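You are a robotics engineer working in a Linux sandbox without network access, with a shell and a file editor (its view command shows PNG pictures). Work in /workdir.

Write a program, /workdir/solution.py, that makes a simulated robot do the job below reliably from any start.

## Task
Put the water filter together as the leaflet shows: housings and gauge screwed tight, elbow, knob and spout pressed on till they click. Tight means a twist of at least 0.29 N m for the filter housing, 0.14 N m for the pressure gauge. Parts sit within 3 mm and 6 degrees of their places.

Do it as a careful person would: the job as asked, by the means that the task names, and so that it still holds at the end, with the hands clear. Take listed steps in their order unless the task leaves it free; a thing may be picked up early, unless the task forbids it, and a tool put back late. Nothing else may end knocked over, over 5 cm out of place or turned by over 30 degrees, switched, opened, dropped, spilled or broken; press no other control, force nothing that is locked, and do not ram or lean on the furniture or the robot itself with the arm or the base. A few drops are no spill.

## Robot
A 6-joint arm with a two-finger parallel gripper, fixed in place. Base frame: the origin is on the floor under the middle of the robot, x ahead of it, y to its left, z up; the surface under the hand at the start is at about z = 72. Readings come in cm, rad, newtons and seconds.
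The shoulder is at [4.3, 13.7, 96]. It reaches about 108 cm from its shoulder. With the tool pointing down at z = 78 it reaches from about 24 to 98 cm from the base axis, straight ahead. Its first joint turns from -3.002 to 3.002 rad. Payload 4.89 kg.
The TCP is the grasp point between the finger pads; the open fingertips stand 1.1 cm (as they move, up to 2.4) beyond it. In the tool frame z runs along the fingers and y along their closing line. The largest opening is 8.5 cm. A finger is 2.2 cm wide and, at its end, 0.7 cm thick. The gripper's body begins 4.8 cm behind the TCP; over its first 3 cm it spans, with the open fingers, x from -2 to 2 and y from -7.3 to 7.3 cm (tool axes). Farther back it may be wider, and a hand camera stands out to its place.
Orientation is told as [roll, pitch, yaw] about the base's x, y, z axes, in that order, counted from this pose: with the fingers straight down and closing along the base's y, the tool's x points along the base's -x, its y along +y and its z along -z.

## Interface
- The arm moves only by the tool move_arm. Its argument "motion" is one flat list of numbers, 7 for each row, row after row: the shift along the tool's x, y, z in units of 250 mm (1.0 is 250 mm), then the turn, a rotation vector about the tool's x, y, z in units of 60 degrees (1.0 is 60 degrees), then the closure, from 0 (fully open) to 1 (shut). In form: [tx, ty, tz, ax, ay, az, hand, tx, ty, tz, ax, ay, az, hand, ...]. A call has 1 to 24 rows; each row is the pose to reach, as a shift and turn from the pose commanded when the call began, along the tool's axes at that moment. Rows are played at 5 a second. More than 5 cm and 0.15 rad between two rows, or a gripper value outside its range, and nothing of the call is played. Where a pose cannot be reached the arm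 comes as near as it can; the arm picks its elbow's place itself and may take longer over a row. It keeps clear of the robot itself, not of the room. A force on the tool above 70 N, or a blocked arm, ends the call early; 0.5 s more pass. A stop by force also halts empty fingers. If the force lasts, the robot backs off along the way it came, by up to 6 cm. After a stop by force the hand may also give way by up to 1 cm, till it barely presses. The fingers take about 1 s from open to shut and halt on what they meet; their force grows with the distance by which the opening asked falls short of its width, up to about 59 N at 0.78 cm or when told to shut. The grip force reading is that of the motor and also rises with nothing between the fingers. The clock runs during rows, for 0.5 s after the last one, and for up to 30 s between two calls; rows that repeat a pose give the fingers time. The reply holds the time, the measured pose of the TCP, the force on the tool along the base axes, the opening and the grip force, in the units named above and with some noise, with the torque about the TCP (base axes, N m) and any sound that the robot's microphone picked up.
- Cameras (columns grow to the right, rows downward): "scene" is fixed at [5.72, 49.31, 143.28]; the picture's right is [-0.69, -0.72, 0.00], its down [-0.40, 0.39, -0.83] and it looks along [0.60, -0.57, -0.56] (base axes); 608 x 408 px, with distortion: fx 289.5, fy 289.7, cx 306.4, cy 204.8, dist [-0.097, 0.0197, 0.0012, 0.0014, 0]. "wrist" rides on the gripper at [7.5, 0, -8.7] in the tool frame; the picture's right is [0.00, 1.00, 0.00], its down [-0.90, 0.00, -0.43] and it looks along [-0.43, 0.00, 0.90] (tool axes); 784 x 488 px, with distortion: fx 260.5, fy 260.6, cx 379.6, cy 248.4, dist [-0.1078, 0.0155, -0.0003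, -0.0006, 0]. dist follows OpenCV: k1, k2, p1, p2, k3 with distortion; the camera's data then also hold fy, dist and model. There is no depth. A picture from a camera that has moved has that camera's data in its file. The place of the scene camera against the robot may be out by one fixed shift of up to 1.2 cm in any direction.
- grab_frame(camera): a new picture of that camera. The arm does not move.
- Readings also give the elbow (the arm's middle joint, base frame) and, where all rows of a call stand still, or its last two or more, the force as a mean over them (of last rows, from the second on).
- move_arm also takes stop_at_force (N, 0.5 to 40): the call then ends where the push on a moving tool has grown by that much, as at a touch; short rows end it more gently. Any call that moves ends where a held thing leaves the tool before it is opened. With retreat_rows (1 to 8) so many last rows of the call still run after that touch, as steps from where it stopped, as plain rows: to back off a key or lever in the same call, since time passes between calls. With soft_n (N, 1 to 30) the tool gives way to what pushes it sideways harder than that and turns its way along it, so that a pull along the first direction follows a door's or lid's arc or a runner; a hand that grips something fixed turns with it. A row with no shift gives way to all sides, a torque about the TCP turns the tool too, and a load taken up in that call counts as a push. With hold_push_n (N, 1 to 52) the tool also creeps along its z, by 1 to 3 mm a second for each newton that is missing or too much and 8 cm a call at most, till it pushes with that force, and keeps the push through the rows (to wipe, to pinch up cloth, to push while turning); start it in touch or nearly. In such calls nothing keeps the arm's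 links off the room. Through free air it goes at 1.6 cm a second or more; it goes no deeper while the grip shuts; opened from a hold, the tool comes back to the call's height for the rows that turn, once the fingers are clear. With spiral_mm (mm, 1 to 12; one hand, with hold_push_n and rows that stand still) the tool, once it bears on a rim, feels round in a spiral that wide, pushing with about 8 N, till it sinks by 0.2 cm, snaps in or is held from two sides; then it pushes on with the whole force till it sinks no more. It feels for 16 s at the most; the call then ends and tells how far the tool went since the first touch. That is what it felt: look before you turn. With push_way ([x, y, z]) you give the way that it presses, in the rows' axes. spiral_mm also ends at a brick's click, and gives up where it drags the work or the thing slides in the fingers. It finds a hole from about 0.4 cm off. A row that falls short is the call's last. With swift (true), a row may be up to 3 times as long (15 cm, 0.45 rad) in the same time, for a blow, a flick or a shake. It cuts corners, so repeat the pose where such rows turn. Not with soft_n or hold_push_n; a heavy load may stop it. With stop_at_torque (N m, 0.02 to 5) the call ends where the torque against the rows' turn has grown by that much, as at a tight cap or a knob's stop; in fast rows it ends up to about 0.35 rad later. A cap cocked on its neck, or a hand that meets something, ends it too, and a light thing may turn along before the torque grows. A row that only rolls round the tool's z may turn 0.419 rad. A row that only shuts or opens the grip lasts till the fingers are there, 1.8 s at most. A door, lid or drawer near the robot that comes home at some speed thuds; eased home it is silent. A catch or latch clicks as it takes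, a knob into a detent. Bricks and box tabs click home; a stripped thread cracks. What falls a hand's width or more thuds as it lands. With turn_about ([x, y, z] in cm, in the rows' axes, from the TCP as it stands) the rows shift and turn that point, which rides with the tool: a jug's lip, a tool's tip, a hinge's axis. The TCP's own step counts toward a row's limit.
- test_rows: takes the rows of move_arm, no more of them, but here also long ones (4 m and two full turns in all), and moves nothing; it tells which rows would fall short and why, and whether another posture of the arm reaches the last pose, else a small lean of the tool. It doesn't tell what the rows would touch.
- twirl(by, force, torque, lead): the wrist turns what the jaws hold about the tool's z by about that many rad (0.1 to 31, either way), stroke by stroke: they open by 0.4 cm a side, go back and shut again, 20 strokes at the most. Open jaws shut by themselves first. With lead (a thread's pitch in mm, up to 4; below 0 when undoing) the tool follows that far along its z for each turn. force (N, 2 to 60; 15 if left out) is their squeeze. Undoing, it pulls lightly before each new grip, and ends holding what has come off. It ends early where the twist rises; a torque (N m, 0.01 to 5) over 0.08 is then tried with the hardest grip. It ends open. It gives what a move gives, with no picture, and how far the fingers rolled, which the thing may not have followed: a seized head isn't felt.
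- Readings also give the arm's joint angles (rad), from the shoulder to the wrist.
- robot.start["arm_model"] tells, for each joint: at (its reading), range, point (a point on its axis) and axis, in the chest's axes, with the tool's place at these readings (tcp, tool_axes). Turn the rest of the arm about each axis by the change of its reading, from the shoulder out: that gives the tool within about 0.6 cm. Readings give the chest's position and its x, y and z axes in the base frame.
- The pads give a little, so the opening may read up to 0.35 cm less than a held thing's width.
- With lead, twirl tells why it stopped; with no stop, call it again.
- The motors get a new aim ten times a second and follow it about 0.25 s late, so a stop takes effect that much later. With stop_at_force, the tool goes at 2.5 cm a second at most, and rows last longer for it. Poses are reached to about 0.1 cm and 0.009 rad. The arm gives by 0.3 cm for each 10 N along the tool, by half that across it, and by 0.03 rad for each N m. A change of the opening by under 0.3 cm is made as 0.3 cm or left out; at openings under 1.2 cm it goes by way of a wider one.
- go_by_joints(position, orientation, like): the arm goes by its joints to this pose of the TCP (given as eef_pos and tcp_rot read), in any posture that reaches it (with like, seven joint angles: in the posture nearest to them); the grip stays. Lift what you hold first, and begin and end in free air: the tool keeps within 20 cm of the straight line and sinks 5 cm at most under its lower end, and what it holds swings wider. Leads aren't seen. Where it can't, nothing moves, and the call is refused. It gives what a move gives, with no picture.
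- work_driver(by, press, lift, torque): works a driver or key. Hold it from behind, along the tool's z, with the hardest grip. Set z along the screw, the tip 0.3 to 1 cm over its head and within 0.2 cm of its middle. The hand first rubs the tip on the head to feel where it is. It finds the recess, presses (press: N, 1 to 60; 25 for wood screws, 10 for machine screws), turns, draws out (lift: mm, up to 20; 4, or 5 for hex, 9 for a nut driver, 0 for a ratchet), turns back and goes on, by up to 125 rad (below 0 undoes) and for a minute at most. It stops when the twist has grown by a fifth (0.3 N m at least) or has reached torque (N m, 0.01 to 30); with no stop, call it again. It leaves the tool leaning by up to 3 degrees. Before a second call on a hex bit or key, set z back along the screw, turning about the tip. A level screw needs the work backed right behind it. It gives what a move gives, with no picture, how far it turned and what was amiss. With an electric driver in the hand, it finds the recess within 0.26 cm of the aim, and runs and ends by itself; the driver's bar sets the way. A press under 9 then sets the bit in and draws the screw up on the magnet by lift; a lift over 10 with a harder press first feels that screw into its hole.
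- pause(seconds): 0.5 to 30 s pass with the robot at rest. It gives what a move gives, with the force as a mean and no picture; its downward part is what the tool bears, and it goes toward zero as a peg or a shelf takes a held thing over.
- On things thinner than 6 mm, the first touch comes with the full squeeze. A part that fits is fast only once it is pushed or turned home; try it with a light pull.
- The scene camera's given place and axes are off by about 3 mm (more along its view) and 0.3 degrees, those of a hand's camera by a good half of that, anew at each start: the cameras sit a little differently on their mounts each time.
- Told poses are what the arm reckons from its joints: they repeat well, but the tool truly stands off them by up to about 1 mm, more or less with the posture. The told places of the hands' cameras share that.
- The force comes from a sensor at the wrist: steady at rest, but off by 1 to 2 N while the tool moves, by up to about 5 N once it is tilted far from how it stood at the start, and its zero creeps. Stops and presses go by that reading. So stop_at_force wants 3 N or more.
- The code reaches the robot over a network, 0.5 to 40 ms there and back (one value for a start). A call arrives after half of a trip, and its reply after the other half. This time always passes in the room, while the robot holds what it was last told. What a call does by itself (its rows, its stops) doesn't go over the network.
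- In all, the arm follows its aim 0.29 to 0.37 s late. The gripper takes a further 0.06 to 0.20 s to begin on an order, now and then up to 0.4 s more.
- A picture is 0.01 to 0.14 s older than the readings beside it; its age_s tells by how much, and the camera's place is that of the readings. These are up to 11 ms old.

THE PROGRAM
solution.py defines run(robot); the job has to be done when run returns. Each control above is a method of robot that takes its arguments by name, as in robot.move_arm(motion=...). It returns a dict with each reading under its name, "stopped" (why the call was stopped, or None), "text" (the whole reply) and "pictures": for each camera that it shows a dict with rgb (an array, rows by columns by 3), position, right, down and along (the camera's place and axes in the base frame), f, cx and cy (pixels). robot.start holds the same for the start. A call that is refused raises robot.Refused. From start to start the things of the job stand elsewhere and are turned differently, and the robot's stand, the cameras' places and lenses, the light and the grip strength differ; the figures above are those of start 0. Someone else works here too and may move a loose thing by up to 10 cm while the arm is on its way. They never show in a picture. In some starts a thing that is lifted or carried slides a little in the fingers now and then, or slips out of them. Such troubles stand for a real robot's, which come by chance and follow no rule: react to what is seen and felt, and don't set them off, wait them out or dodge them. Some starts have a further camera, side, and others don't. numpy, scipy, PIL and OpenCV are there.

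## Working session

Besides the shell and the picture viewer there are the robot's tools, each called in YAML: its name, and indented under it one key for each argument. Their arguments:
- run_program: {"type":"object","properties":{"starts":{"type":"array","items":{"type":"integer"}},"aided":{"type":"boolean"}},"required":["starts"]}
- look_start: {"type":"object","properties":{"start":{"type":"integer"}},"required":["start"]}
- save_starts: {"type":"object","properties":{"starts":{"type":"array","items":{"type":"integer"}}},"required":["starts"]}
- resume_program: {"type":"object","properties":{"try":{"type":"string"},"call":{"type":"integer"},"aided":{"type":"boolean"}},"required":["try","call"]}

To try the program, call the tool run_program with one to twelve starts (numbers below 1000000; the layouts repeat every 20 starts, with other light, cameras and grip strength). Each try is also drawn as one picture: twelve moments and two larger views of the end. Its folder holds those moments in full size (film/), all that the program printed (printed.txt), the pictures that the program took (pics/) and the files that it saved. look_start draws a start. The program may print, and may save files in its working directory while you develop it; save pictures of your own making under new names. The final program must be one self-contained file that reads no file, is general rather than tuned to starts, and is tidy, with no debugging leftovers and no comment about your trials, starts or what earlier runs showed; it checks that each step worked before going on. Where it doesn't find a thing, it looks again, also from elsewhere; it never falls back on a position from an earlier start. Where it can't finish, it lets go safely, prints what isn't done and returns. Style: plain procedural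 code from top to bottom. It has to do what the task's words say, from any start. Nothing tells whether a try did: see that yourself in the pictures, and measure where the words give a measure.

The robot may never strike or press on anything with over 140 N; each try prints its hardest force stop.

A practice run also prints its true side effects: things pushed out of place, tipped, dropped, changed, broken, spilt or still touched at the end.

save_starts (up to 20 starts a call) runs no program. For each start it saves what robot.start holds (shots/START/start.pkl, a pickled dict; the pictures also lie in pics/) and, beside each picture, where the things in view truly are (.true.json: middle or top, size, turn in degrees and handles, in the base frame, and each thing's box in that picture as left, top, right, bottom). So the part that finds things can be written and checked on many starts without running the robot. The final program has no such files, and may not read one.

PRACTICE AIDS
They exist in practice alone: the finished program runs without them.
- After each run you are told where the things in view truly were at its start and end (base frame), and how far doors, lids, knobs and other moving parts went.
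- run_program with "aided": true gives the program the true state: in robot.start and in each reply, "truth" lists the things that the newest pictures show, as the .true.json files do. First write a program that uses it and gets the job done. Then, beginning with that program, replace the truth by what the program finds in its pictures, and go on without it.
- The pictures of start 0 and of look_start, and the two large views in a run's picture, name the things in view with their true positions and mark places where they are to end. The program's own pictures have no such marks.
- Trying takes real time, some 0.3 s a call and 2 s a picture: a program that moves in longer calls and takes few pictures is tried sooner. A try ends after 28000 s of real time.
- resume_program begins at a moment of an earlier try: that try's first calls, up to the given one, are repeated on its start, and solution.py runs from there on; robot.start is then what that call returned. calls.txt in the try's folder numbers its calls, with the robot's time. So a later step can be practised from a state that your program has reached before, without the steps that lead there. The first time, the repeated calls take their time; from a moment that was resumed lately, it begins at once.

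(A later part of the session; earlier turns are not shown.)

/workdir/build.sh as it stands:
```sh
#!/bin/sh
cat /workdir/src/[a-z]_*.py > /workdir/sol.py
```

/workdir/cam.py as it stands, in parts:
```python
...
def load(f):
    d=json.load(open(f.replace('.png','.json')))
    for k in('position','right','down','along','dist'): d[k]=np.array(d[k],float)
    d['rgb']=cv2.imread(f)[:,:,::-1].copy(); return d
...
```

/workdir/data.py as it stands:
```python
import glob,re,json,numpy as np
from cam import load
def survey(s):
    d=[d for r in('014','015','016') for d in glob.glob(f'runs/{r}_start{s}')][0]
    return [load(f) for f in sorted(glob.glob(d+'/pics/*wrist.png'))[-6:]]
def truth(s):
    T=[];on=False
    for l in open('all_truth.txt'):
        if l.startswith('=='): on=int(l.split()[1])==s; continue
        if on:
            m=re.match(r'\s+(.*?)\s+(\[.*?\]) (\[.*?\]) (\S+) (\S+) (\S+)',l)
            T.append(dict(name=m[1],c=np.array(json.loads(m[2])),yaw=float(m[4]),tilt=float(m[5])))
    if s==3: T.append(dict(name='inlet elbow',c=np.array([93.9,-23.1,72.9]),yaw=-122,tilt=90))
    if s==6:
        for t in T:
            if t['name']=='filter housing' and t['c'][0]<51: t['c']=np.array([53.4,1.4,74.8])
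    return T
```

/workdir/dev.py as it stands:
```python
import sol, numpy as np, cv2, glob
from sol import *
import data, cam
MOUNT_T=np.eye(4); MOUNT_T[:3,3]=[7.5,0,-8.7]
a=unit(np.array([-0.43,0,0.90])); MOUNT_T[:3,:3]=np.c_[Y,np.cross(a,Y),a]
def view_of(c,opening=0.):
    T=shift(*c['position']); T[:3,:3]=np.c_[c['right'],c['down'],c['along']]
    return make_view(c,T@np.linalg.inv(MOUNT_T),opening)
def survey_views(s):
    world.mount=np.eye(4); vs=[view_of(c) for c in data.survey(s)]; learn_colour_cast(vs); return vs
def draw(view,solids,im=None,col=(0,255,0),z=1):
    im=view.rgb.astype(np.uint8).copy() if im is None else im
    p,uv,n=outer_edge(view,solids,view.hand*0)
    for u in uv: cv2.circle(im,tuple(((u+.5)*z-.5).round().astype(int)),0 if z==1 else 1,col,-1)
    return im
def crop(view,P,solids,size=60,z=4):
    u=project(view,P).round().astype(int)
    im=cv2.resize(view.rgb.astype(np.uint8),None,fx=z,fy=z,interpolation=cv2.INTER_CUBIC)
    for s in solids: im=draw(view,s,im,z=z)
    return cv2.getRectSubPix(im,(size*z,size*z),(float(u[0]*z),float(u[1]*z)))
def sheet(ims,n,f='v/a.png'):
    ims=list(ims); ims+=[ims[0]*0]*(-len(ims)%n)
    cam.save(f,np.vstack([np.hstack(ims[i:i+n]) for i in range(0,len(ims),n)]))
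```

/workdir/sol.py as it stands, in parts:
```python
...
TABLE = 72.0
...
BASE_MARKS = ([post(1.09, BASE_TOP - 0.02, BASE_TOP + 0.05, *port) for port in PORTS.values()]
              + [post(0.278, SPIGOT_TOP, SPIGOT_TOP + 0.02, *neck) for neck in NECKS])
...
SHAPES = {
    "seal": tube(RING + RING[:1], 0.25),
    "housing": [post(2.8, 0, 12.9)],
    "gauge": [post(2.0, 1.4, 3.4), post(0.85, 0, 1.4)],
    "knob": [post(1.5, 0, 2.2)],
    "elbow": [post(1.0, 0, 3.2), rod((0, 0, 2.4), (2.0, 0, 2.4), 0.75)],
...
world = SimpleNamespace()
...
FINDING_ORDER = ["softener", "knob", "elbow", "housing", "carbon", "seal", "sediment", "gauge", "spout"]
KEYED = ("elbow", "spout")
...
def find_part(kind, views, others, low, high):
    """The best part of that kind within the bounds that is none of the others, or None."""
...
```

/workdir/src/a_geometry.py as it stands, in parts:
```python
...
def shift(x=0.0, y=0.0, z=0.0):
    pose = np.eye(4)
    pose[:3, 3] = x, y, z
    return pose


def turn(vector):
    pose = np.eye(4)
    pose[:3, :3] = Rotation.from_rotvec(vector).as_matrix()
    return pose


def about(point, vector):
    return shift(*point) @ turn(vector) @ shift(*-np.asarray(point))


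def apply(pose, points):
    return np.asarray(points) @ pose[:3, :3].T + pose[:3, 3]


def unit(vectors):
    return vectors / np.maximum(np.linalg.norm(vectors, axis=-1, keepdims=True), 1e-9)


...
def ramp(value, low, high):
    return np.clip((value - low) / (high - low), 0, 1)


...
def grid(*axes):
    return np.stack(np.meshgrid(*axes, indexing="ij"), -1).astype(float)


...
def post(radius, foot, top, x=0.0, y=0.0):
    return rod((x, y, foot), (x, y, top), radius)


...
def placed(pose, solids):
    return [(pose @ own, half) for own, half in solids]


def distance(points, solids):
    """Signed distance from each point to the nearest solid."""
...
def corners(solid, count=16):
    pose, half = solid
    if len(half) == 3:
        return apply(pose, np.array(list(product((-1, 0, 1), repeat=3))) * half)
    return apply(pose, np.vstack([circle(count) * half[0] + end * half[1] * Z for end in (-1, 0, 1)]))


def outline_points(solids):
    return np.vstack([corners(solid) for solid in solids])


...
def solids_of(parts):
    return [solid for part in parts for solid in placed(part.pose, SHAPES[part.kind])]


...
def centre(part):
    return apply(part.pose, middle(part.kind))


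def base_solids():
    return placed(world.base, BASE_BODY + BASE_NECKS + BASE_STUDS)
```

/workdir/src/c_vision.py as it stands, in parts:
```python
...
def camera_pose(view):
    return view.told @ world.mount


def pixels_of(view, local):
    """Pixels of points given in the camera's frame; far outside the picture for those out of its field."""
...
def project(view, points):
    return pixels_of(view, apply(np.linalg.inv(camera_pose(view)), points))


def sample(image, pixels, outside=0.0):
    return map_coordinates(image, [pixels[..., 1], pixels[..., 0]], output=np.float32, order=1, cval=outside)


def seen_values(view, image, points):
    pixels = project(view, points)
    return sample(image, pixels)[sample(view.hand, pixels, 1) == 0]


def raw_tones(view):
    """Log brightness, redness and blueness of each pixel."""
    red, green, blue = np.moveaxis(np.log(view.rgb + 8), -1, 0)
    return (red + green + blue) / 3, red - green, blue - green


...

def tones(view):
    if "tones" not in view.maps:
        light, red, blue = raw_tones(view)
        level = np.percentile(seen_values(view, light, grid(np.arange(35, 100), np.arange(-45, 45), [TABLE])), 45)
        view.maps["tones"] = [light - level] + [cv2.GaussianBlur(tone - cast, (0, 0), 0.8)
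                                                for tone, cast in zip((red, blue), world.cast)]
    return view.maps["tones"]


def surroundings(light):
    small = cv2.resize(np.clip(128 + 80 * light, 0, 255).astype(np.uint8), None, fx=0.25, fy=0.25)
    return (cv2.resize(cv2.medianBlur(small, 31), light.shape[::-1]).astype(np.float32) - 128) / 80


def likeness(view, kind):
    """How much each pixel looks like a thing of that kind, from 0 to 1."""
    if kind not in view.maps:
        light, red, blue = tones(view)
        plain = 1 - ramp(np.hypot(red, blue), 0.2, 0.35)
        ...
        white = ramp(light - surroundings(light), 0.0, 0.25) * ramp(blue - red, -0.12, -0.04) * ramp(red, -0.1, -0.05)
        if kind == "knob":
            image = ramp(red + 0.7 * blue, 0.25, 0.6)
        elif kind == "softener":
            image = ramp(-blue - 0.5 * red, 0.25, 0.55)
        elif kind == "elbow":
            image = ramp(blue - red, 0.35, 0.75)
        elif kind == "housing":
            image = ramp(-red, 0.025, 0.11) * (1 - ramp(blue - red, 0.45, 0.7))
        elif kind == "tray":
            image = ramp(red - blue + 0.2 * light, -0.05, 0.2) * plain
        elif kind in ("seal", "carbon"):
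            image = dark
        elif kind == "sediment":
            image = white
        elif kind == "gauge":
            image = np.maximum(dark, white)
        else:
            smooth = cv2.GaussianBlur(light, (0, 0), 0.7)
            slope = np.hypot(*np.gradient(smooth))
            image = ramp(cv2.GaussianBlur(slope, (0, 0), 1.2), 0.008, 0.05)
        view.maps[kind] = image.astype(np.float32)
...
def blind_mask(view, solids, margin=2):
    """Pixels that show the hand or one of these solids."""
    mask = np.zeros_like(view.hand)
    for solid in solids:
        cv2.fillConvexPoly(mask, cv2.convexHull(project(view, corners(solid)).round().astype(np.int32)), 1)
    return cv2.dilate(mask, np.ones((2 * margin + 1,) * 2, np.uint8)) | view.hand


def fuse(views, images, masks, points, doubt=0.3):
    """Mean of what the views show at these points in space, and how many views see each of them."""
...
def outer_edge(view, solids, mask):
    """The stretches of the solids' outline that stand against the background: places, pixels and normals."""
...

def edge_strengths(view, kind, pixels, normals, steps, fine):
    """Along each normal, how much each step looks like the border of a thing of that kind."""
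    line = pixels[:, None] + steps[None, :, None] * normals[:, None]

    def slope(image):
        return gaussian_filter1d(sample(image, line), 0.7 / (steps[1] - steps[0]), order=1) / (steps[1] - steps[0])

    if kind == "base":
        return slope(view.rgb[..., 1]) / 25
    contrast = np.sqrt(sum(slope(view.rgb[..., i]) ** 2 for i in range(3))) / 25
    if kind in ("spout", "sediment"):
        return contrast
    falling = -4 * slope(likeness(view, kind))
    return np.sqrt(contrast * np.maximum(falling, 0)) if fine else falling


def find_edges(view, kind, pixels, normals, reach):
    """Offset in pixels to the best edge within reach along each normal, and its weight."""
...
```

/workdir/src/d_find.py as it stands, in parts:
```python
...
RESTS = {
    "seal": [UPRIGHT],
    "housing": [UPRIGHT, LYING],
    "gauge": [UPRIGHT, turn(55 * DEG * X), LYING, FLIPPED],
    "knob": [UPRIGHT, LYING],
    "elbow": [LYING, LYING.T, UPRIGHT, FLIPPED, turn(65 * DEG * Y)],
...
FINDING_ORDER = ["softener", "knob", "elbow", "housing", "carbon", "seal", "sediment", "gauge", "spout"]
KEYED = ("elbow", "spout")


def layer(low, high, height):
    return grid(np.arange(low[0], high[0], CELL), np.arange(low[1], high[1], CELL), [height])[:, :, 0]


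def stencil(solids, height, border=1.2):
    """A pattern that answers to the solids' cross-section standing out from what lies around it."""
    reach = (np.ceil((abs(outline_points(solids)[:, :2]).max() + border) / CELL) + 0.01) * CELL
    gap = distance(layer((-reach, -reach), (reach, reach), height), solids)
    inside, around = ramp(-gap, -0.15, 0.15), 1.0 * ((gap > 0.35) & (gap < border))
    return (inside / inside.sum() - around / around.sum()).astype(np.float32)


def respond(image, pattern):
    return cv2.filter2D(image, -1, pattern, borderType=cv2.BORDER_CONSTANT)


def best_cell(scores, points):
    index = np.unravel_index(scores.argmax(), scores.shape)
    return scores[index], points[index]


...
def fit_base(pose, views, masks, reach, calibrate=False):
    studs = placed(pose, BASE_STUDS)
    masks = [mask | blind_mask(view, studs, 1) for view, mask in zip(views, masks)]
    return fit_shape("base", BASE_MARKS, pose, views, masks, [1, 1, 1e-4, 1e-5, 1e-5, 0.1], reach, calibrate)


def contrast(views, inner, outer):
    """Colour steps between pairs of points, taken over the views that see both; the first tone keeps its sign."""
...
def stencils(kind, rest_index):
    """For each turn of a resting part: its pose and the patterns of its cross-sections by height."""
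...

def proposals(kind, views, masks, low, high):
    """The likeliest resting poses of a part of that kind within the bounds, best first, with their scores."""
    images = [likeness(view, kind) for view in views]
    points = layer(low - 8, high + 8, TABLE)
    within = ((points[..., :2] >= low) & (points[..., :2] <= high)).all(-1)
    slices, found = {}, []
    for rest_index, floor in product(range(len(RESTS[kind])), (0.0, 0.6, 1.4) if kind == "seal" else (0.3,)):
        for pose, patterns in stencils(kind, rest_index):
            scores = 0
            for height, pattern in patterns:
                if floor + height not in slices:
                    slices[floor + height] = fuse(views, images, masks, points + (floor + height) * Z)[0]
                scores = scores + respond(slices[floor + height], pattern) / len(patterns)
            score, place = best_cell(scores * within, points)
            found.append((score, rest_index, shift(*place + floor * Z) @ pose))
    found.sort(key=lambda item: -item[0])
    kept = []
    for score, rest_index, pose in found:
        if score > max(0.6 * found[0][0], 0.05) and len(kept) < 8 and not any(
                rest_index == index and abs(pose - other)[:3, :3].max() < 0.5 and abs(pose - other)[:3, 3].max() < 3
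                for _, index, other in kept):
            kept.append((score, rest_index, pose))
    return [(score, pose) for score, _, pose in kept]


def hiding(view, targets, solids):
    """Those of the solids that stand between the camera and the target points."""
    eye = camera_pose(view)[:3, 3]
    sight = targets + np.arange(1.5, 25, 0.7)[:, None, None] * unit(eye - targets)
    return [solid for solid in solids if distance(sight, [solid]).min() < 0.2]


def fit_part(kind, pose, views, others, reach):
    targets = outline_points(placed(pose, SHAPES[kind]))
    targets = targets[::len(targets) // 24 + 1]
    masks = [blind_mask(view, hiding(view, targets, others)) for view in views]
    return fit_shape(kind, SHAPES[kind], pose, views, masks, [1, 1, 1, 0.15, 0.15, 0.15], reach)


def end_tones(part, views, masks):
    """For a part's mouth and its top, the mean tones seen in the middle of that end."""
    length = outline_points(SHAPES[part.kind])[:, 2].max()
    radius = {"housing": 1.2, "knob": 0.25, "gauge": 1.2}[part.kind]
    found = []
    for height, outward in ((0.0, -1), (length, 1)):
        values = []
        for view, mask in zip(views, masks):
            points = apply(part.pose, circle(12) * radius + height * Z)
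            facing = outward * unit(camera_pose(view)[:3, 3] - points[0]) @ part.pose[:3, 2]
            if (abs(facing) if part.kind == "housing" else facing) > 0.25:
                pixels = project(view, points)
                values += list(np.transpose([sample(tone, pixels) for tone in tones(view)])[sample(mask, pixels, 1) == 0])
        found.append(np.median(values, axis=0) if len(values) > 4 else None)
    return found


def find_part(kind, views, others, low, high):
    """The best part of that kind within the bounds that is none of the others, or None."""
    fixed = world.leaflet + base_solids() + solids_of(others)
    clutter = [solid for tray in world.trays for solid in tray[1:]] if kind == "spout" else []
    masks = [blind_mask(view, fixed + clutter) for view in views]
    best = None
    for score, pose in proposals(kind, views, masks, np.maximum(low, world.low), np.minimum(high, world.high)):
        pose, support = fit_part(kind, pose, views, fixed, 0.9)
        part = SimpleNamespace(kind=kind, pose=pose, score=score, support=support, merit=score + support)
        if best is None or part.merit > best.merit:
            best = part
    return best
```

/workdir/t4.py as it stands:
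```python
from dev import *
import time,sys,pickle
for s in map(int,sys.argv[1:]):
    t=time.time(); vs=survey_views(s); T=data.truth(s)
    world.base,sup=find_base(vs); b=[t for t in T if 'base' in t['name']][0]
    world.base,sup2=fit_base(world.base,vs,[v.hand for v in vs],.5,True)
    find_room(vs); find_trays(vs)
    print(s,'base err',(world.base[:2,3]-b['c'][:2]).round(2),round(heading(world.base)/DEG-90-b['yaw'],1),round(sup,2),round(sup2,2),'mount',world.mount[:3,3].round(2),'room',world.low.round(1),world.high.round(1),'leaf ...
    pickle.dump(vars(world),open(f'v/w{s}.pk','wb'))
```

```bash
cd /workdir; cat > t5.py <<'E'
from dev import *
import time,sys,pickle
NAME={'seal':'housing seal','housing':'filter housing','gauge':'gauge','knob':'knob','elbow':'elbow','spout':'spout','sediment':'sediment','carbon':'carbon','softener':'softener'}
for s in map(int,sys.argv[1:]):
    vs=survey_views(s); T=data.truth(s); vars(world).update(pickle.load(open(f'v/w{s}.pk','rb'))); t=time.time()
    parts=[]; out=[]
    for kind in FINDING_ORDER:
        for i in range(3 if kind in('seal','housing') else 1):
            p=find_part(kind,vs,parts,world.low,world.high)
            if p is None: out.append(kind+' NONE'); continue
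            parts.append(p)
            tt=min([t for t in T if NAME[kind] in t['name']],key=lambda t:np.linalg.norm(t['c']-centre(p)))
            e=np.linalg.norm(centre(p)-tt['c']); tilt=np.degrees(np.arccos(p.pose[2,2]))
            if kind in('housing','knob','sediment','carbon','softener'): dt=min(abs(tilt-tt['tilt']),abs(180-tilt-tt['tilt']))
            else: dt=abs(tilt-tt['tilt'])
            bad=e>(.9 if kind in KEYED else .45) or dt>7
            out.append(('**' if bad else '')+'%s %.1f/%.0f %.2f %.2f'%(kind[:4],e,dt,p.score,p.support))
    print(s,'%.0fs'%(time.time()-t),' | '.join(out),flush=True)
    pickle.dump(parts,open(f'v/p{s}.pk','wb'))
E
export OMP_NUM_THREADS=1; (python3 t5.py $(seq 0 9) > v/o1 2>&1 & python3 t5.py $(seq 10 19) > v/o2 2>&1; wait); cat v/o1 v/o2
```

```text
0 9s soft 0.3/2 0.53 0.51 | knob 0.4/2 0.80 0.58 | elbo 0.2/1 0.81 0.68 | hous 0.2/2 0.75 0.66 | **hous 0.6/7 0.46 0.35 | **hous 1.5/7 0.40 0.35 | carb 0.3/3 0.55 0.80 | seal 0.1/1 0.68 0.83 | seal 0.1/1 0.67 0.82 | seal 0.1/0 0.55 0.80 | sedi 0.2/1 0.42 0.74 | gaug 0.4/0 0.43 0.47 | spou 0.1/1 0.42 0.67
1 9s soft 0.4/2 0.51 0.54 | **knob 0.5/3 0.74 0.65 | **elbo 0.2/7 0.81 0.65 | hous 0.4/1 0.74 0.73 | **hous 1.6/1 0.56 0.28 | **hous 1.0/10 0.40 0.35 | carb 0.3/1 0.34 0.66 | seal 0.3/1 0.70 0.79 | seal 0.3/1 0.66 0.77 | seal 0.3/1 0.66 0.79 | sedi 0.3/2 0.48 0.77 | **gaug 0.6/3 0.65 0.59 | spou 0.3/2 0.30 0.64
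2 9s soft 0.3/2 0.48 0.79 | knob 0.3/2 0.80 0.69 | elbo 0.2/2 0.74 0.66 | hous 0.4/1 0.76 0.61 | **hous 0.6/6 0.61 0.42 | **hous 1.5/9 0.41 0.33 | carb 0.2/1 0.45 0.85 | seal 0.2/1 0.80 0.76 | seal 0.2/1 0.75 0.78 | seal 0.2/0 0.72 0.76 | sedi 0.2/2 0.38 0.78 | **gaug 0.9/9 0.64 0.50 | spou 0.7/0 0.45 0.57
3 8s soft 0.2/2 0.49 0.52 | **knob 0.1/88 0.78 0.58 | elbo 0.3/0 0.67 0.60 | **hous 0.7/1 0.54 0.37 | **hous 1.1/7 0.36 0.33 | **hous 0.7/6 0.38 0.33 | carb 0.2/1 0.40 0.70 | seal 0.2/1 0.76 0.81 | seal 0.1/1 0.76 0.77 | seal 0.1/1 0.70 0.80 | sedi 0.1/0 0.39 0.75 | **gaug 0.3/55 0.70 0.45 | **spou 41.7/4 0.32 0.51
4 8s soft 0.4/4 0.52 0.66 | **knob 0.5/6 0.78 0.59 | **elbo 0.8/16 0.74 0.70 | hous 0.4/1 0.72 0.64 | **hous 1.1/6 0.35 0.34 | **hous 1.4/8 0.38 0.32 | carb 0.3/3 0.45 0.86 | seal 0.3/1 0.76 0.83 | seal 0.3/1 0.75 0.81 | seal 0.3/1 0.68 0.80 | sedi 0.4/3 0.48 0.72 | **gaug 0.7/7 0.53 0.62 | spou 0.3/0 0.37 0.66
5 9s soft 0.4/1 0.56 0.65 | **knob 0.6/6 0.81 0.66 | elbo 0.3/5 0.84 0.54 | **hous 0.5/1 0.77 0.64 | **hous 1.1/3 0.57 0.34 | **hous 1.2/11 0.36 0.32 | carb 0.4/1 0.45 0.89 | **seal 0.5/0 0.72 0.79 | seal 0.4/1 0.73 0.80 | seal 0.4/1 0.72 0.81 | sedi 0.4/1 0.37 0.82 | **gaug 0.6/11 0.52 0.58 | spou 0.3/1 0.35 0.70
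6 8s **soft 0.6/3 0.54 0.49 | **knob 0.7/10 0.62 0.45 | **elbo 0.4/24 0.81 0.60 | hous 0.3/2 0.74 0.57 | **hous 0.8/6 0.38 0.36 | **hous 1.1/4 0.39 0.33 | carb 0.3/1 0.50 0.71 | seal 0.3/1 0.73 0.78 | seal 0.3/1 0.70 0.78 | seal 0.3/1 0.67 0.79 | sedi 0.3/0 0.34 0.83 | **gaug 0.7/97 0.43 0.52 | spou 0.2/2 0.34 0.53
7 8s **soft 0.5/3 0.54 0.73 | **knob 0.5/6 0.71 0.72 | elbo 0.5/1 0.82 0.65 | hous 0.4/2 0.78 0.50 | **hous 0.9/4 0.69 0.32 | **hous 1.2/7 0.37 0.35 | **carb 0.5/2 0.46 0.77 | **seal 0.5/1 0.78 0.78 | **seal 0.5/1 0.75 0.81 | **seal 0.5/1 0.68 0.79 | **sedi 0.5/3 0.39 0.76 | **gaug 0.6/4 0.70 0.60 | spou 0.6/0 0.30 0.66
8 8s **soft 0.5/2 0.52 0.45 | knob 0.2/6 0.75 0.69 | **elbo 0.9/79 0.76 0.56 | **hous 0.7/1 0.73 0.53 | **hous 1.0/8 0.33 0.34 | **hous 1.0/3 0.37 0.43 | carb 0.3/2 0.51 0.81 | seal 0.2/0 0.69 0.78 | seal 0.2/1 0.68 0.78 | seal 0.2/1 0.66 0.81 | sedi 0.3/0 0.40 0.83 | **gaug 0.5/65 0.65 0.52 | **spou 35.7/9 0.35 0.58
9 8s soft 0.3/2 0.58 0.74 | **knob 0.5/5 0.79 0.76 | elbo 0.3/2 0.84 0.68 | hous 0.3/1 0.75 0.71 | **hous 0.9/7 0.38 0.33 | **hous 1.1/8 0.39 0.31 | carb 0.3/1 0.40 0.80 | seal 0.3/0 0.75 0.78 | seal 0.3/0 0.73 0.75 | seal 0.3/0 0.65 0.74 | sedi 0.2/1 0.46 0.76 | **gaug 0.6/4 0.65 0.56 | spou 0.5/2 0.38 0.47
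10 9s soft 0.4/3 0.55 0.67 | **knob 0.6/2 0.84 0.70 | elbo 0.5/2 0.86 0.67 | **hous 1.6/6 0.36 0.37 | **hous 1.4/8 0.36 0.32 | **hous 0.8/5 0.38 0.38 | carb 0.4/2 0.44 0.82 | seal 0.4/1 0.81 0.74 | seal 0.4/1 0.78 0.76 | seal 0.4/1 0.65 0.79 | **sedi 0.5/3 0.45 0.77 | **gaug 0.6/4 0.67 0.50 | spou 0.6/4 0.42 0.58
11 8s soft 0.2/5 0.51 0.54 | knob 0.4/5 0.85 0.72 | elbo 0.3/1 0.82 0.66 | hous 0.2/1 0.74 0.69 | **hous 0.5/5 0.74 0.57 | **hous 1.1/7 0.45 0.37 | carb 0.2/1 0.48 0.79 | seal 0.2/0 0.75 0.72 | seal 0.2/1 0.75 0.77 | seal 0.2/1 0.75 0.75 | sedi 0.2/1 0.46 0.72 | **gaug 0.9/173 0.64 0.53 | spou 0.3/3 0.45 0.55
12 9s soft 0.4/3 0.57 0.63 | **knob 0.3/89 0.77 0.67 | **elbo 0.9/19 0.79 0.52 | **hous 0.9/4 0.32 0.33 | **hous 1.0/5 0.32 0.31 | **hous 1.6/7 0.33 0.34 | **carb 22.7/89 0.43 0.39 | seal 0.3/1 0.72 0.80 | seal 0.2/0 0.72 0.81 | seal 0.2/1 0.65 0.78 | sedi 0.3/2 0.46 0.83 | **gaug 1.2/54 0.63 0.51 | spou 0.5/5 0.29 0.59
13 9s soft 0.4/1 0.56 0.53 | knob 0.4/4 0.75 0.66 | elbo 0.4/3 0.81 0.56 | hous 0.4/2 0.79 0.57 | **hous 0.9/3 0.63 0.36 | **hous 1.0/5 0.44 0.37 | carb 0.2/2 0.44 0.80 | seal 0.3/1 0.73 0.79 | seal 0.3/1 0.73 0.76 | seal 0.3/1 0.72 0.78 | sedi 0.2/1 0.41 0.84 | gaug 0.4/3 0.68 0.60 | spou 0.2/2 0.45 0.60
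14 8s soft 0.3/4 0.51 0.80 | **knob 0.5/2 0.81 0.67 | elbo 0.3/3 0.83 0.61 | **hous 0.7/1 0.76 0.55 | **hous 0.8/5 0.43 0.43 | **hous 1.3/5 0.38 0.40 | **carb 0.5/1 0.39 0.89 | seal 0.3/1 0.73 0.83 | seal 0.3/1 0.72 0.83 | seal 0.3/1 0.70 0.81 | sedi 0.4/1 0.41 0.77 | **gaug 1.0/176 0.63 0.46 | spou 0.4/1 0.48 0.56
15 9s soft 0.2/2 0.57 0.70 | knob 0.4/4 0.77 0.61 | elbo 0.2/3 0.82 0.67 | **hous 2.6/0 0.60 0.36 | **hous 1.2/6 0.37 0.35 | **hous 1.0/5 0.39 0.41 | carb 0.2/1 0.44 0.87 | seal 0.2/1 0.77 0.81 | seal 0.2/1 0.76 0.80 | seal 0.2/0 0.75 0.79 | sedi 0.1/1 0.28 0.84 | **gaug 0.8/170 0.54 0.55 | spou 0.2/0 0.40 0.70
16 9s soft 0.3/3 0.54 0.67 | **knob 0.3/89 0.77 0.65 | elbo 0.3/2 0.85 0.68 | hous 0.4/0 0.84 0.59 | **hous 0.6/3 0.52 0.38 | **hous 1.3/5 0.39 0.34 | carb 0.3/2 0.41 0.82 | seal 0.3/1 0.74 0.83 | seal 0.2/1 0.71 0.82 | seal 0.3/1 0.69 0.83 | sedi 0.3/1 0.38 0.84 | **gaug 0.5/4 0.55 0.55 | spou 0.2/1 0.49 0.62
17 8s soft 0.3/4 0.55 0.60 | knob 0.3/3 0.77 0.49 | **elbo 0.1/13 0.73 0.65 | hous 0.3/0 0.80 0.63 | **hous 1.6/8 0.40 0.35 | **hous 1.0/2 0.38 0.25 | carb 0.2/1 0.45 0.85 | seal 0.1/1 0.65 0.81 | seal 0.2/0 0.63 0.78 | seal 0.2/1 0.60 0.79 | sedi 0.2/1 0.37 0.79 | **gaug 0.9/61 0.66 0.48 | **spou 36.4/2 0.40 0.49
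18 8s **soft 0.6/1 0.58 0.58 | **knob 0.4/87 0.79 0.59 | **elbo 0.5/22 0.80 0.59 | **hous 0.6/5 0.74 0.51 | **hous 1.2/4 0.30 0.26 | **hous 1.2/3 0.31 0.27 | carb 0.4/3 0.47 0.78 | seal 0.4/1 0.69 0.77 | seal 0.4/1 0.68 0.77 | seal 0.3/0 0.67 0.80 | **sedi 0.5/4 0.37 0.77 | **gaug 0.8/11 0.59 0.52 | spou 0.5/0 0.40 0.63
19 9s soft 0.2/5 0.46 0.54 | **knob 0.2/90 0.81 0.64 | elbo 0.2/1 0.67 0.55 | hous 0.4/6 0.76 0.65 | **hous 1.7/7 0.37 0.34 | **hous 1.0/6 0.36 0.35 | carb 0.2/1 0.42 0.83 | seal 0.1/0 0.77 0.79 | seal 0.1/1 0.77 0.80 | seal 0.1/0 0.74 0.77 | sedi 0.1/0 0.34 0.75 | **gaug 0.5/59 0.69 0.45 | spou 0.6/1 0.38 0.63
```

```bash
cd /workdir; cat > t6.py <<'E'
from dev import *
import sys,pickle
ims=[]
for a in sys.argv[2:]:
    s,kind,i=a.split(','); s=int(s)
    vs=survey_views(s); vars(world).update(pickle.load(open(f'v/w{s}.pk','rb'))); parts=pickle.load(open(f'v/p{s}.pk','rb'))
    p=[p for p in parts if p.kind.startswith(kind)][int(i)]
    ok=[v for v in vs if sample(v.hand,project(v,centre(p)[None]),1)[0]==0]
    ok.sort(key=lambda v:np.linalg.norm(v.told[:3,3]-centre(p)))
    size=int(sys.argv[1])
    for v in (ok*3)[:3]:
        im=crop(v,centre(p),[solids_of([p])],size,260//size); cv2.putText(im,a,(3,14),0,.5,(255,0,0),1); ims.append(im)
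sheet(ims,6)
E
python3 t6.py 130 4,hous,1 4,hous,2 10,hous,0 12,hous,2 1,hous,1 1,hous,2 3,spou,0 8,spou,0 12,carb,0 15,hous,0; cp v/a.png v/b.png;  python3 t6.py 52 11,gaug,0 8,gaug,0 3,knob,0 6,knob,0 8,elbo,0 18,elbo,0
```

```text
(no output)
```

View /workdir/v/b.png

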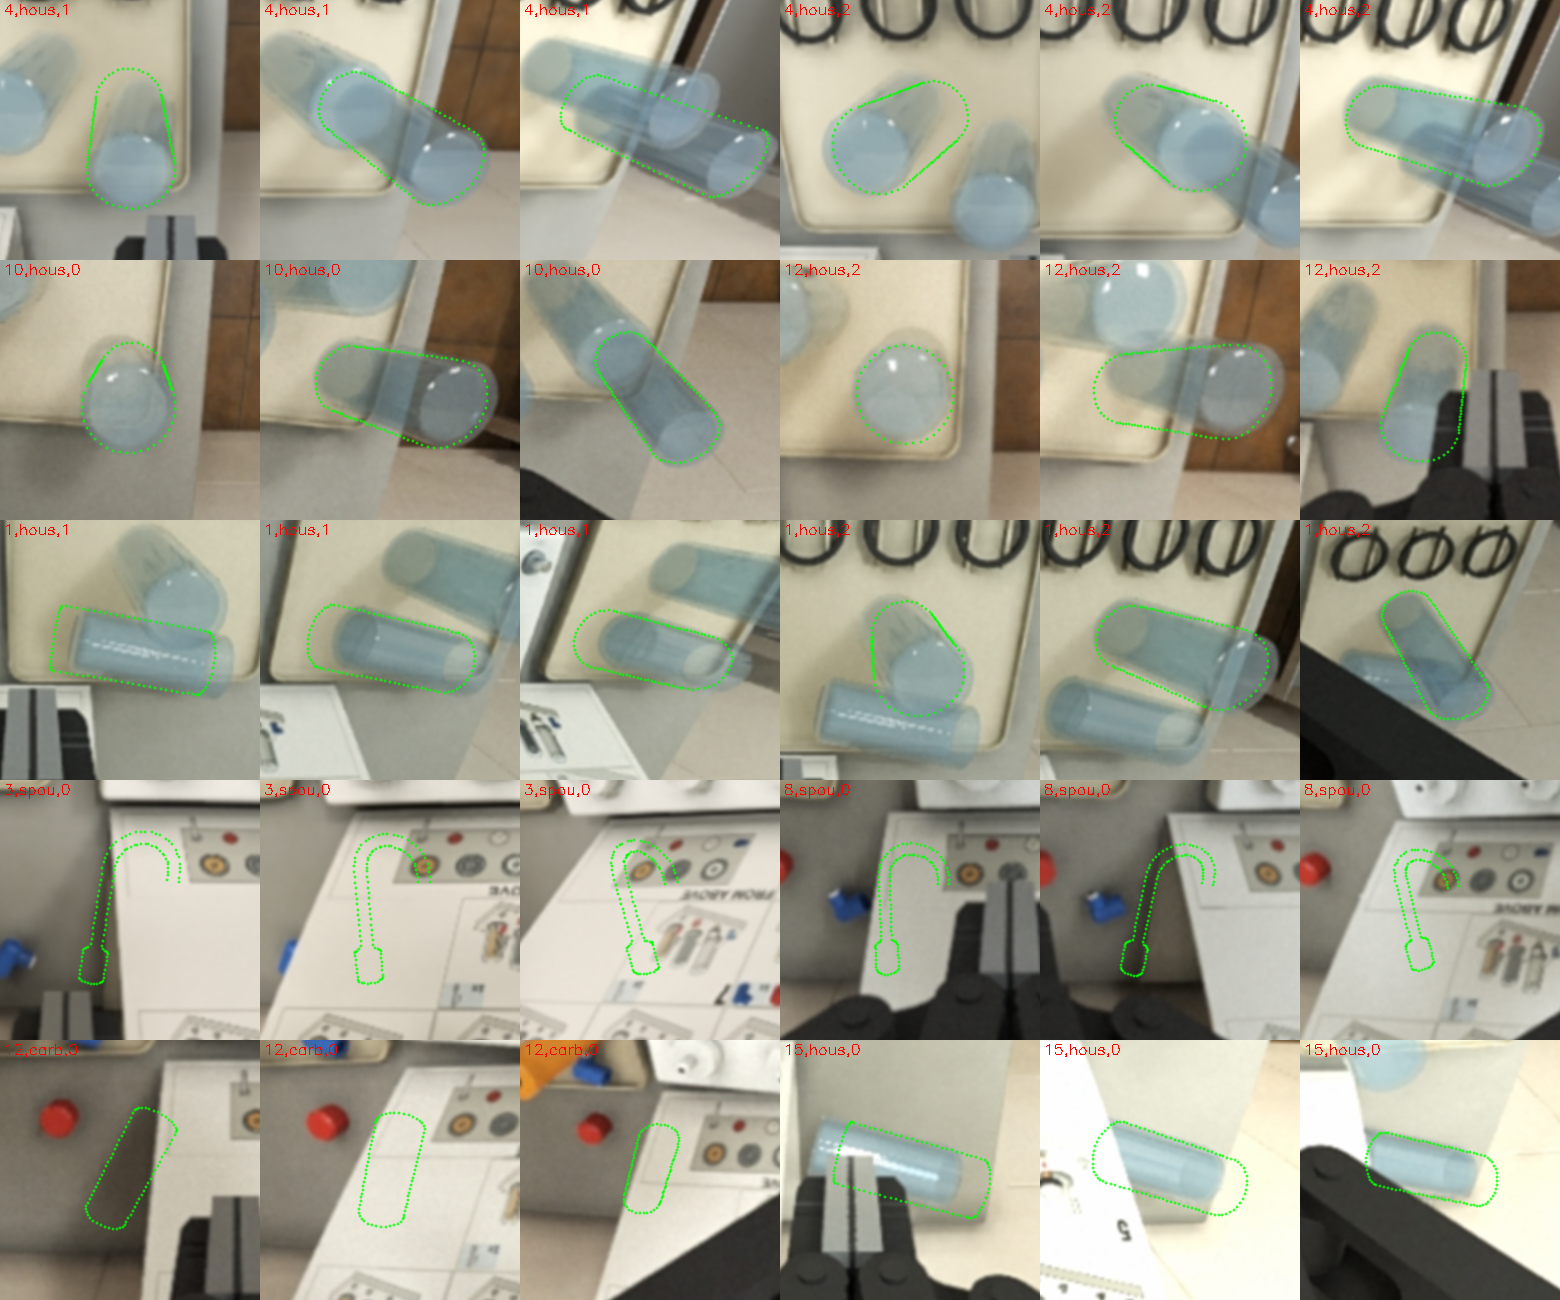

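View /workdir/v/a.png

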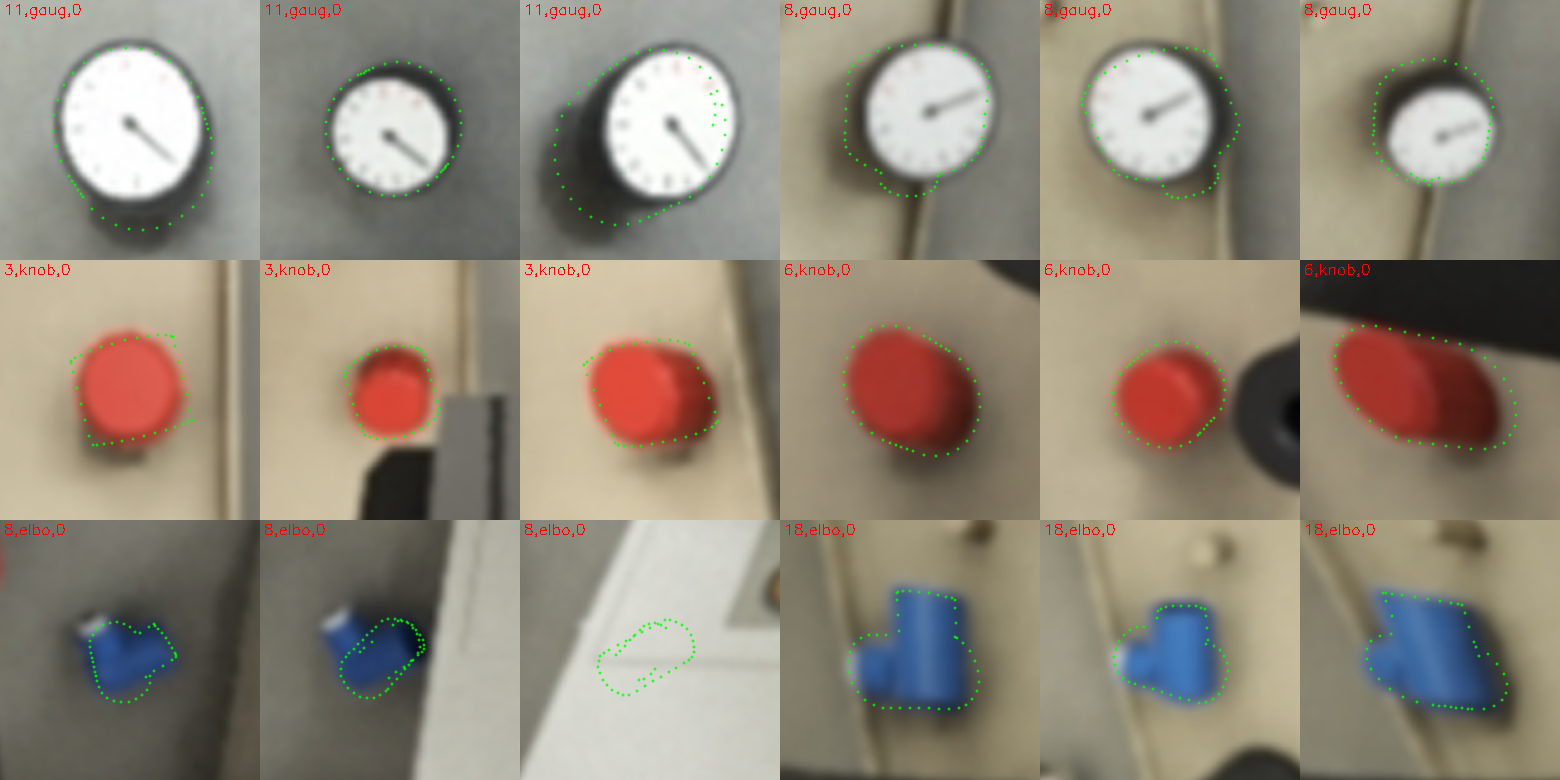

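```bash
cd /workdir; python3 - <<'E'
s=open('src/c_vision.py').read()
a=s.index('def tones(view)'); b=s.index('def surroundings')
s=s[:a]+'''def tones(view):
    """The raw tones against those of the table."""
    if "tones" not in view.maps:
        light, red, blue = raw_tones(view)
        level = np.percentile(seen_values(view, light, grid(np.arange(35, 100), np.arange(-45, 45), [TABLE])), 45)
        view.maps["tones"] = [light - level] + [cv2.GaussianBlur(tone - cast, (0, 0), 0.8)
                                                for tone, cast in zip((red, blue), world.cast)]
        view.maps["colours"] = np.moveaxis((view.rgb + 8) / np.exp(level + np.insert(world.cast, 1, 0)), -1, 0)
    return view.maps["tones"]


def colours(view):
    """Red, green and blue, scaled so that the table is about 1 in each."""
    tones(view)
    return view.maps["colours"]


'''+s[b:]
s=s.replace('''        elif kind in ("seal", "carbon"):
            image = dark
        elif kind == "sediment":''','''        elif kind in ("seal", "carbon", "dark"):
            image = dark
        elif kind in ("sediment", "white"):''')
s=s.replace("image = ramp(-red, 0.025, 0.11)","image = ramp(-red, 0.015, 0.085)")
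a=s.index('def edge_strengths')
s=s[:a]+'''def find_edges(view, mix, pixels, normals, reach):
    """Offset in pixels to the best edge within reach along each normal, and its weight.

    mix weighs red, green and blue into what falls off outward at the edge; None takes any contrast.
    """
    steps, spacing = np.linspace(-reach - 2, reach + 2, 41, retstep=True)
    line = pixels[:, None] + steps[None, :, None] * normals[:, None]
    slopes = np.stack([gaussian_filter1d(sample(colour, line), 0.8 / spacing, order=1) / spacing
                       for colour in colours(view)], -1)
    strength = np.linalg.norm(slopes, axis=-1) if mix is None else -slopes @ mix
    rated = np.sqrt(np.maximum(strength, 0)) * (1 - 0.5 * (steps / reach) ** 2)
    best = np.where(abs(steps) <= reach, rated, -9).argmax(1)
    before, peak, after = (strength[np.arange(len(best)), best + i] for i in (-1, 0, 1))
    between = np.clip(0.5 * (before - after) / np.minimum(before - 2 * peak + after, -1e-6), -2, 2)
    return steps[best] + between * spacing, ramp(peak, 0.012, 0.06)


def faces(view, solid):
    """Whether the solid shows; a thin disc is a mark that shows only from its front."""
    pose, half = solid
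    return half[-1] > 0.1 or unit(camera_pose(view)[:3, 3] - pose[:3, 3]) @ pose[:3, 2] > 0.25


def fit_shape(cues, pose, views, masks, spread, reach, axes=np.eye(3), calibrate=False):
    """Moves the pose till the outlines lie on edges in all views; returns it and the share of them borne out.

    A cue is a list of solids and the colour mix of their edge. spread tells how far the pose may be off:
    three shifts and three turns, in the given axes. With calibrate the camera's seat is corrected as well.
    """
    own_pivot = outline_points(cues[0][0]).mean(0)
    stiffness = 1 / np.r_[spread, [0.5, 0.5, 0.5, 0.005, 0.005, 0.005] if calibrate else [1e-6] * 6] ** 2
    moved, support = np.zeros(12), 0.0
    for share in (1, 1, 0.6, 0.4, 0.2, 0, 0):
        pivot, found = apply(pose, own_pivot), []
        for (view, mask), (solids, mix) in product(zip(views, masks), cues):
            solids = [solid for solid in placed(pose, solids) if faces(view, solid)]
            points, pixels, normals = outer_edge(view, solids, mask) if solids else ([], [], [])
            if len(points) < 5:
                continue
            to_camera = np.linalg.inv(camera_pose(view))
            local = apply(to_camera, points)
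            scale = view.lens[0, 0] / np.linalg.norm(local, axis=1).mean()
            span = max(share * reach * scale, 1.5 + 0.05 * scale)
            miss, weight = find_edges(view, mix, pixels, normals, span)
            pull = np.stack([((pixels_of(view, local + 0.01 * axis) - pixels) * normals).sum(1) * 100
                             for axis in (X, Y, Z)], 1)
            true_pull = pull @ to_camera[:3, :3]
            rows = np.c_[true_pull @ axes, np.cross(points - pivot, true_pull) @ axes, -pull, -np.cross(local, pull)]
            hits = weight * np.exp(-0.5 * (miss / (0.4 + 0.04 * scale)) ** 2)
            found.append((rows / span, miss / span, weight, hits))
        if not found:
            return pose, 0.0
        rows, misses, weights, hits = (np.concatenate(item) for item in zip(*found))
        step = np.zeros(12)
        for width in (1, 0.5, 0.3, 0.3):
            trust = weights / (1 + ((misses - rows @ step) / width) ** 2) * (8 if calibrate else 400 / (len(rows) + 50))
            step = np.linalg.solve((rows.T * trust) @ rows + np.diag(stiffness),
                                   (rows.T * trust) @ misses - stiffness * moved)
        moved += step
        pose = shift(*axes @ step[:3]) @ about(pivot, axes @ step[3:6]) @ pose
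        if calibrate:
            world.mount = world.mount @ shift(*step[6:9]) @ turn(step[9:])
        support = hits.sum() / (len(hits) + 10)
    return pose, support


def agreement(patches, pose, views, masks):
    """How well the solids, painted in their looks one over the other, match the pictures, against what is around."""
    inside, around = [], []
    for view, mask in zip(views, masks):
        labels = np.zeros_like(mask)
        for label, (solids, _) in enumerate(patches, 1):
            for solid in placed(pose, solids):
                if faces(view, solid):
                    hull = cv2.convexHull((project(view, corners(solid)) * 16).astype(np.int32))
                    cv2.fillConvexPoly(labels, hull, label, shift=4)
        band = cv2.dilate(labels, np.ones((9, 9), np.uint8)) & ~cv2.dilate(labels, np.ones((3, 3), np.uint8))
        around.append(likeness(view, patches[0][1])[(band > 0) & (labels == 0) & (mask == 0)])
        inside += [likeness(view, look)[(labels == label) & (mask == 0)] for label, (_, look) in enumerate(patches, 1)]
    inside, around = np.concatenate(inside), np.concatenate(around)
    return inside.sum() / (len(inside) + 30) - around.sum() / (len(around) + 30)


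'''
open('src/c_vision.py','w').write(s)

s=open('src/d_find.py').read()
s=s.replace('''KEYED = ("elbow", "spout")
''','''KEYED = ("elbow", "spout")
DARK, LIGHT = np.array([0, -1.0, 0]), np.array([0, 1.0, 0])
DIAL = [post(1.75, 3.38, 3.4)]
BORES = [post(0.7, 10.48, 10.5), post(0.7, 0.02, 0)]
CUES = {
    "seal": [(SHAPES["seal"], DARK)],
    "housing": [([post(2.7, 0, 12.8)], np.array([-3.5, 2.8, 0.7]))],
    "gauge": [(SHAPES["gauge"][:1], DARK), (DIAL, LIGHT)],
    "knob": [(SHAPES["knob"], np.array([1.0, -1, 0]))],
    "elbow": [(SHAPES["elbow"], np.array([-1.0, 0, 1]))],
    "spout": [(SHAPES["spout"], None)],
    "sediment": [(SHAPES["sediment"], None), (BORES, DARK)],
    "carbon": [(SHAPES["carbon"], DARK)],
    "softener": [(SHAPES["softener"], np.array([1.0, 0, -1])), (BORES, DARK)],
}
PATCHES = {kind: [(solids, kind)] for kind, solids in SHAPES.items()}
PATCHES["gauge"] = [(SHAPES["gauge"][:1], "dark"), (DIAL, "white")]
''')
s=s.replace('''fit_shape("base", BASE_MARKS, pose, views, masks, [1, 1, 1e-4, 1e-5, 1e-5, 0.1], reach, calibrate)''','''fit_shape([(BASE_MARKS, DARK)], pose, views, masks, [1, 1, 1e-4, 1e-5, 1e-5, 0.1], reach, calibrate=calibrate)''')
a=s.index('def proposals')
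b=s.index('def hiding')
s=s[:a]+'''def floor_under(points):
    """Height of the table or of a tray's floor below each point."""
    level = points * (1, 1, 0) + (TABLE + 0.3) * Z
    return TABLE + 0.6 * (distance(level, [tray[0] for tray in world.trays]) < -0.3)


def proposals(kind, views, masks, low, high):
    """The likeliest poses of a part of that kind within the bounds, a few for each way it can rest."""
    images = [likeness(view, kind) for view in views]
    points = layer(low - 8, high + 8, TABLE)
    within = ((points[..., :2] >= low) & (points[..., :2] <= high)).all(-1)
    within &= distance(points, world.leaflet + base_solids()[:1]) > 1
    slices, found = {}, []
    for rest_index, floor in product(range(len(RESTS[kind])), (0.0, 0.6, 1.4) if kind == "seal" else (0.3,)):
        for pose, patterns in stencils(kind, rest_index):
            scores = 0
            for height, pattern in patterns:
                if floor + height not in slices:
                    slices[floor + height] = fuse(views, images, masks, points + (floor + height) * Z)[0]
                scores = scores + respond(slices[floor + height], pattern) / len(patterns)
            score, place = best_cell(scores * within, points)
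            place = place + floor * Z if kind == "seal" else place * (1, 1, 0) + floor_under(place) * Z
            found.append((score, rest_index, shift(*place) @ pose))
    found.sort(key=lambda item: -item[0])
    kept = []
    for score, rest_index, pose in found:
        rivals = [other for index, other in kept if index == rest_index]
        if score > max(0.4 * found[0][0], 0.08) and len(rivals) < (3 if kind in KEYED else 2) and not any(
                abs(pose - other)[:3, :3].max() < 0.5 and abs(pose - other)[:3, 3].max() < 3 for other in rivals):
            kept.append((rest_index, pose))
    return kept


'''+s[b:]
a=s.index('def fit_part'); b=s.index('def end_tones')
s=s[:a]+'''def masks_for(part, views, others):
    targets = outline_points(solids_of([part]))
    targets = targets[::len(targets) // 24 + 1]
    return [blind_mask(view, hiding(view, targets, others)) for view in views]


def fit_resting(part, views, others, reach):
    """Fits a part that rests somewhere and rates how well it explains the pictures."""
    masks = masks_for(part, views, others)
    level = abs(part.pose[2, 2]) > 0.99
    height, tilt = (0.3, 0.05) if part.kind == "seal" or not level else (0.1, 0.003)
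    part.pose, part.support = fit_shape(CUES[part.kind], part.pose, views, masks, [2, 2, height, tilt, tilt, 0.3], reach)
    part.score = agreement(PATCHES[part.kind], part.pose, views, masks)
    return part.support + part.score


'''+s[b:]
a=s.index('    masks = [blind_mask(view, fixed + clutter)')
s=s[:a]+'''    masks = [blind_mask(view, fixed + clutter, 3) for view in views]
    best = None
    for rest_index, pose in proposals(kind, views, masks, np.maximum(low, world.low), np.minimum(high, world.high)):
        part = SimpleNamespace(kind=kind, pose=pose)
        part.merit = fit_resting(part, views, fixed, 1.5 if kind == "housing" else 0.8)
        if best is None or part.merit > best.merit:
            best = part
    return best


'''
open('src/d_find.py','w').write(s)
E
./build.sh; export OMP_NUM_THREADS=1; python3 t4.py $(seq 0 19) | cut -c1-75 | head -5
sed -i "s/e=np.linalg.norm(centre(p)-tt\['c'\])/e=np.linalg.norm(centre(p)-tt['c']-boff)/; s/    parts=\[\]; out=\[\]/    parts=[]; out=[]; boff=np.r_[world.base[:2,3]-[t for t in T if 'base' in t['name']][0]['c'][:2],0]/" t5.py
cat > r5.sh <<'E'
export OMP_NUM_THREADS=1; (python3 t5.py $(seq 0 9) > v/o1 2>&1 & python3 t5.py $(seq 10 19) > v/o2 2>&1; wait); cat v/o1 v/o2 > v/o
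python3 - <<'F'
import re,collections,numpy as np
st=collections.defaultdict(list)
for l in open('v/o'):
    if '|' not in l: print(l,end=''); continue
    h=l.split()[:2]; it=l.split(' ',2)[2].strip().split(' | ')
    bad=[i for i in it if '**' in i or 'NONE' in i]
    if bad: print(*h,' | '.join(bad))
    for i in it:
        m=re.match(r'\**(\w+) (\S+)/(\S+) (\S+) (\S+)',i)
        if m: st[m[1]].append([float(x) for x in m.groups()[1:]])
for k,v in st.items(): v=np.array(v); print(k,'med',np.median(v,0).round(2),'min',v[:,2:].min(0),'minsum',v[:,2:].sum(1).min().round(2))
F
E
sh r5.sh
```

```text
0 base err [ 0.07 -0.12] 0.3 0.71 0.92 mount [-0.    0.04 -0.16] room [ 29.
1 base err [-0.22  0.05] -0.3 0.69 0.92 mount [-0.    0.09 -0.22] room [ 34
2 base err [-0.13 -0.12] -0.3 0.35 0.94 mount [-0.02  0.26 -0.56] room [ 19
3 base err [ 0.11 -0.06] 0.0 0.51 0.9 mount [ 0.    0.15 -0.29] room [ 20.1
4 base err [-0.13 -0.11] 0.4 0.78 0.89 mount [ 0.02 -0.02 -0.02] room [ 34.
0 9s **knob 0.2/89 0.76 0.51 | **hous 0.6/0 0.54 0.49 | **gaug 91.0/60 0.50 0.07
1 8s **knob 0.3/90 0.84 0.56 | **hous 0.8/1 0.64 0.56 | **hous 0.5/0 0.63 0.56 | **spou 56.4/4 0.30 0.31
2 8s **knob 0.2/90 0.85 0.55
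3 7s **knob 0.2/89 0.81 0.57 | **spou 4.2/7 0.28 0.36
4 8s **knob 0.2/89 0.77 0.51
5 8s **knob 0.2/88 0.82 0.56 | **elbo 0.2/7 0.73 0.54
6 8s **knob 0.3/90 0.69 0.39 | **gaug 2.2/52 0.48 0.35 | **spou 36.3/7 0.42 0.25
7 8s **knob 0.1/90 0.90 0.54 | **hous 0.5/0 0.62 0.55 | **sedi 0.5/0 0.59 0.60 | **spou 45.3/4 0.41 0.27
8 8s **knob 0.3/90 0.85 0.61 | **hous 0.5/0 0.54 0.46 | **hous 0.5/0 0.53 0.48
9 8s **knob 0.3/88 0.85 0.57
10 9s **knob 0.2/89 0.84 0.53
11 9s **knob 0.1/89 0.86 0.50
12 8s **knob 0.1/89 0.86 0.63 | **carb 25.2/89 0.50 0.33 | **gaug 0.6/0 0.65 0.45
13 8s **knob 0.2/89 0.89 0.57
14 8s **knob 0.2/89 0.80 0.54 | **spou 1.0/1 0.39 0.45
15 8s **knob 0.2/89 0.81 0.53
16 8s **knob 0.1/90 0.85 0.58 | **gaug 0.6/0 0.65 0.43
17 8s **knob 0.2/88 0.60 0.41 | **hous 0.6/0 0.61 0.50
18 8s **knob 0.2/88 0.81 0.61 | **carb 0.5/0 0.83 0.61
19 8s **knob 0.2/90 0.84 0.59 | **hous 0.5/0 0.59 0.53
soft med [0.2  0.   0.81 0.69] min [0.7  0.62] minsum 1.33
knob med [ 0.2  89.    0.84  0.56] min [0.6  0.39] minsum 1.01
elbo med [0.2  1.   0.72 0.61] min [0.6  0.51] minsum 1.12
hous med [0.35 0.   0.64 0.56] min [0.53 0.33] minsum 0.94
carb med [0.3  0.   0.82 0.64] min [0.5  0.33] minsum 0.83
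seal med [0.1  0.   0.73 0.66] min [0.63 0.56] minsum 1.32
sedi med [0.2  0.   0.54 0.64] min [0.35 0.56] minsum 1.03
gaug med [0.1  0.   0.65 0.55] min [0.48 0.07] minsum 0.57
spou med [0.6  2.   0.36 0.47] min [0.21 0.25] minsum 0.61
```

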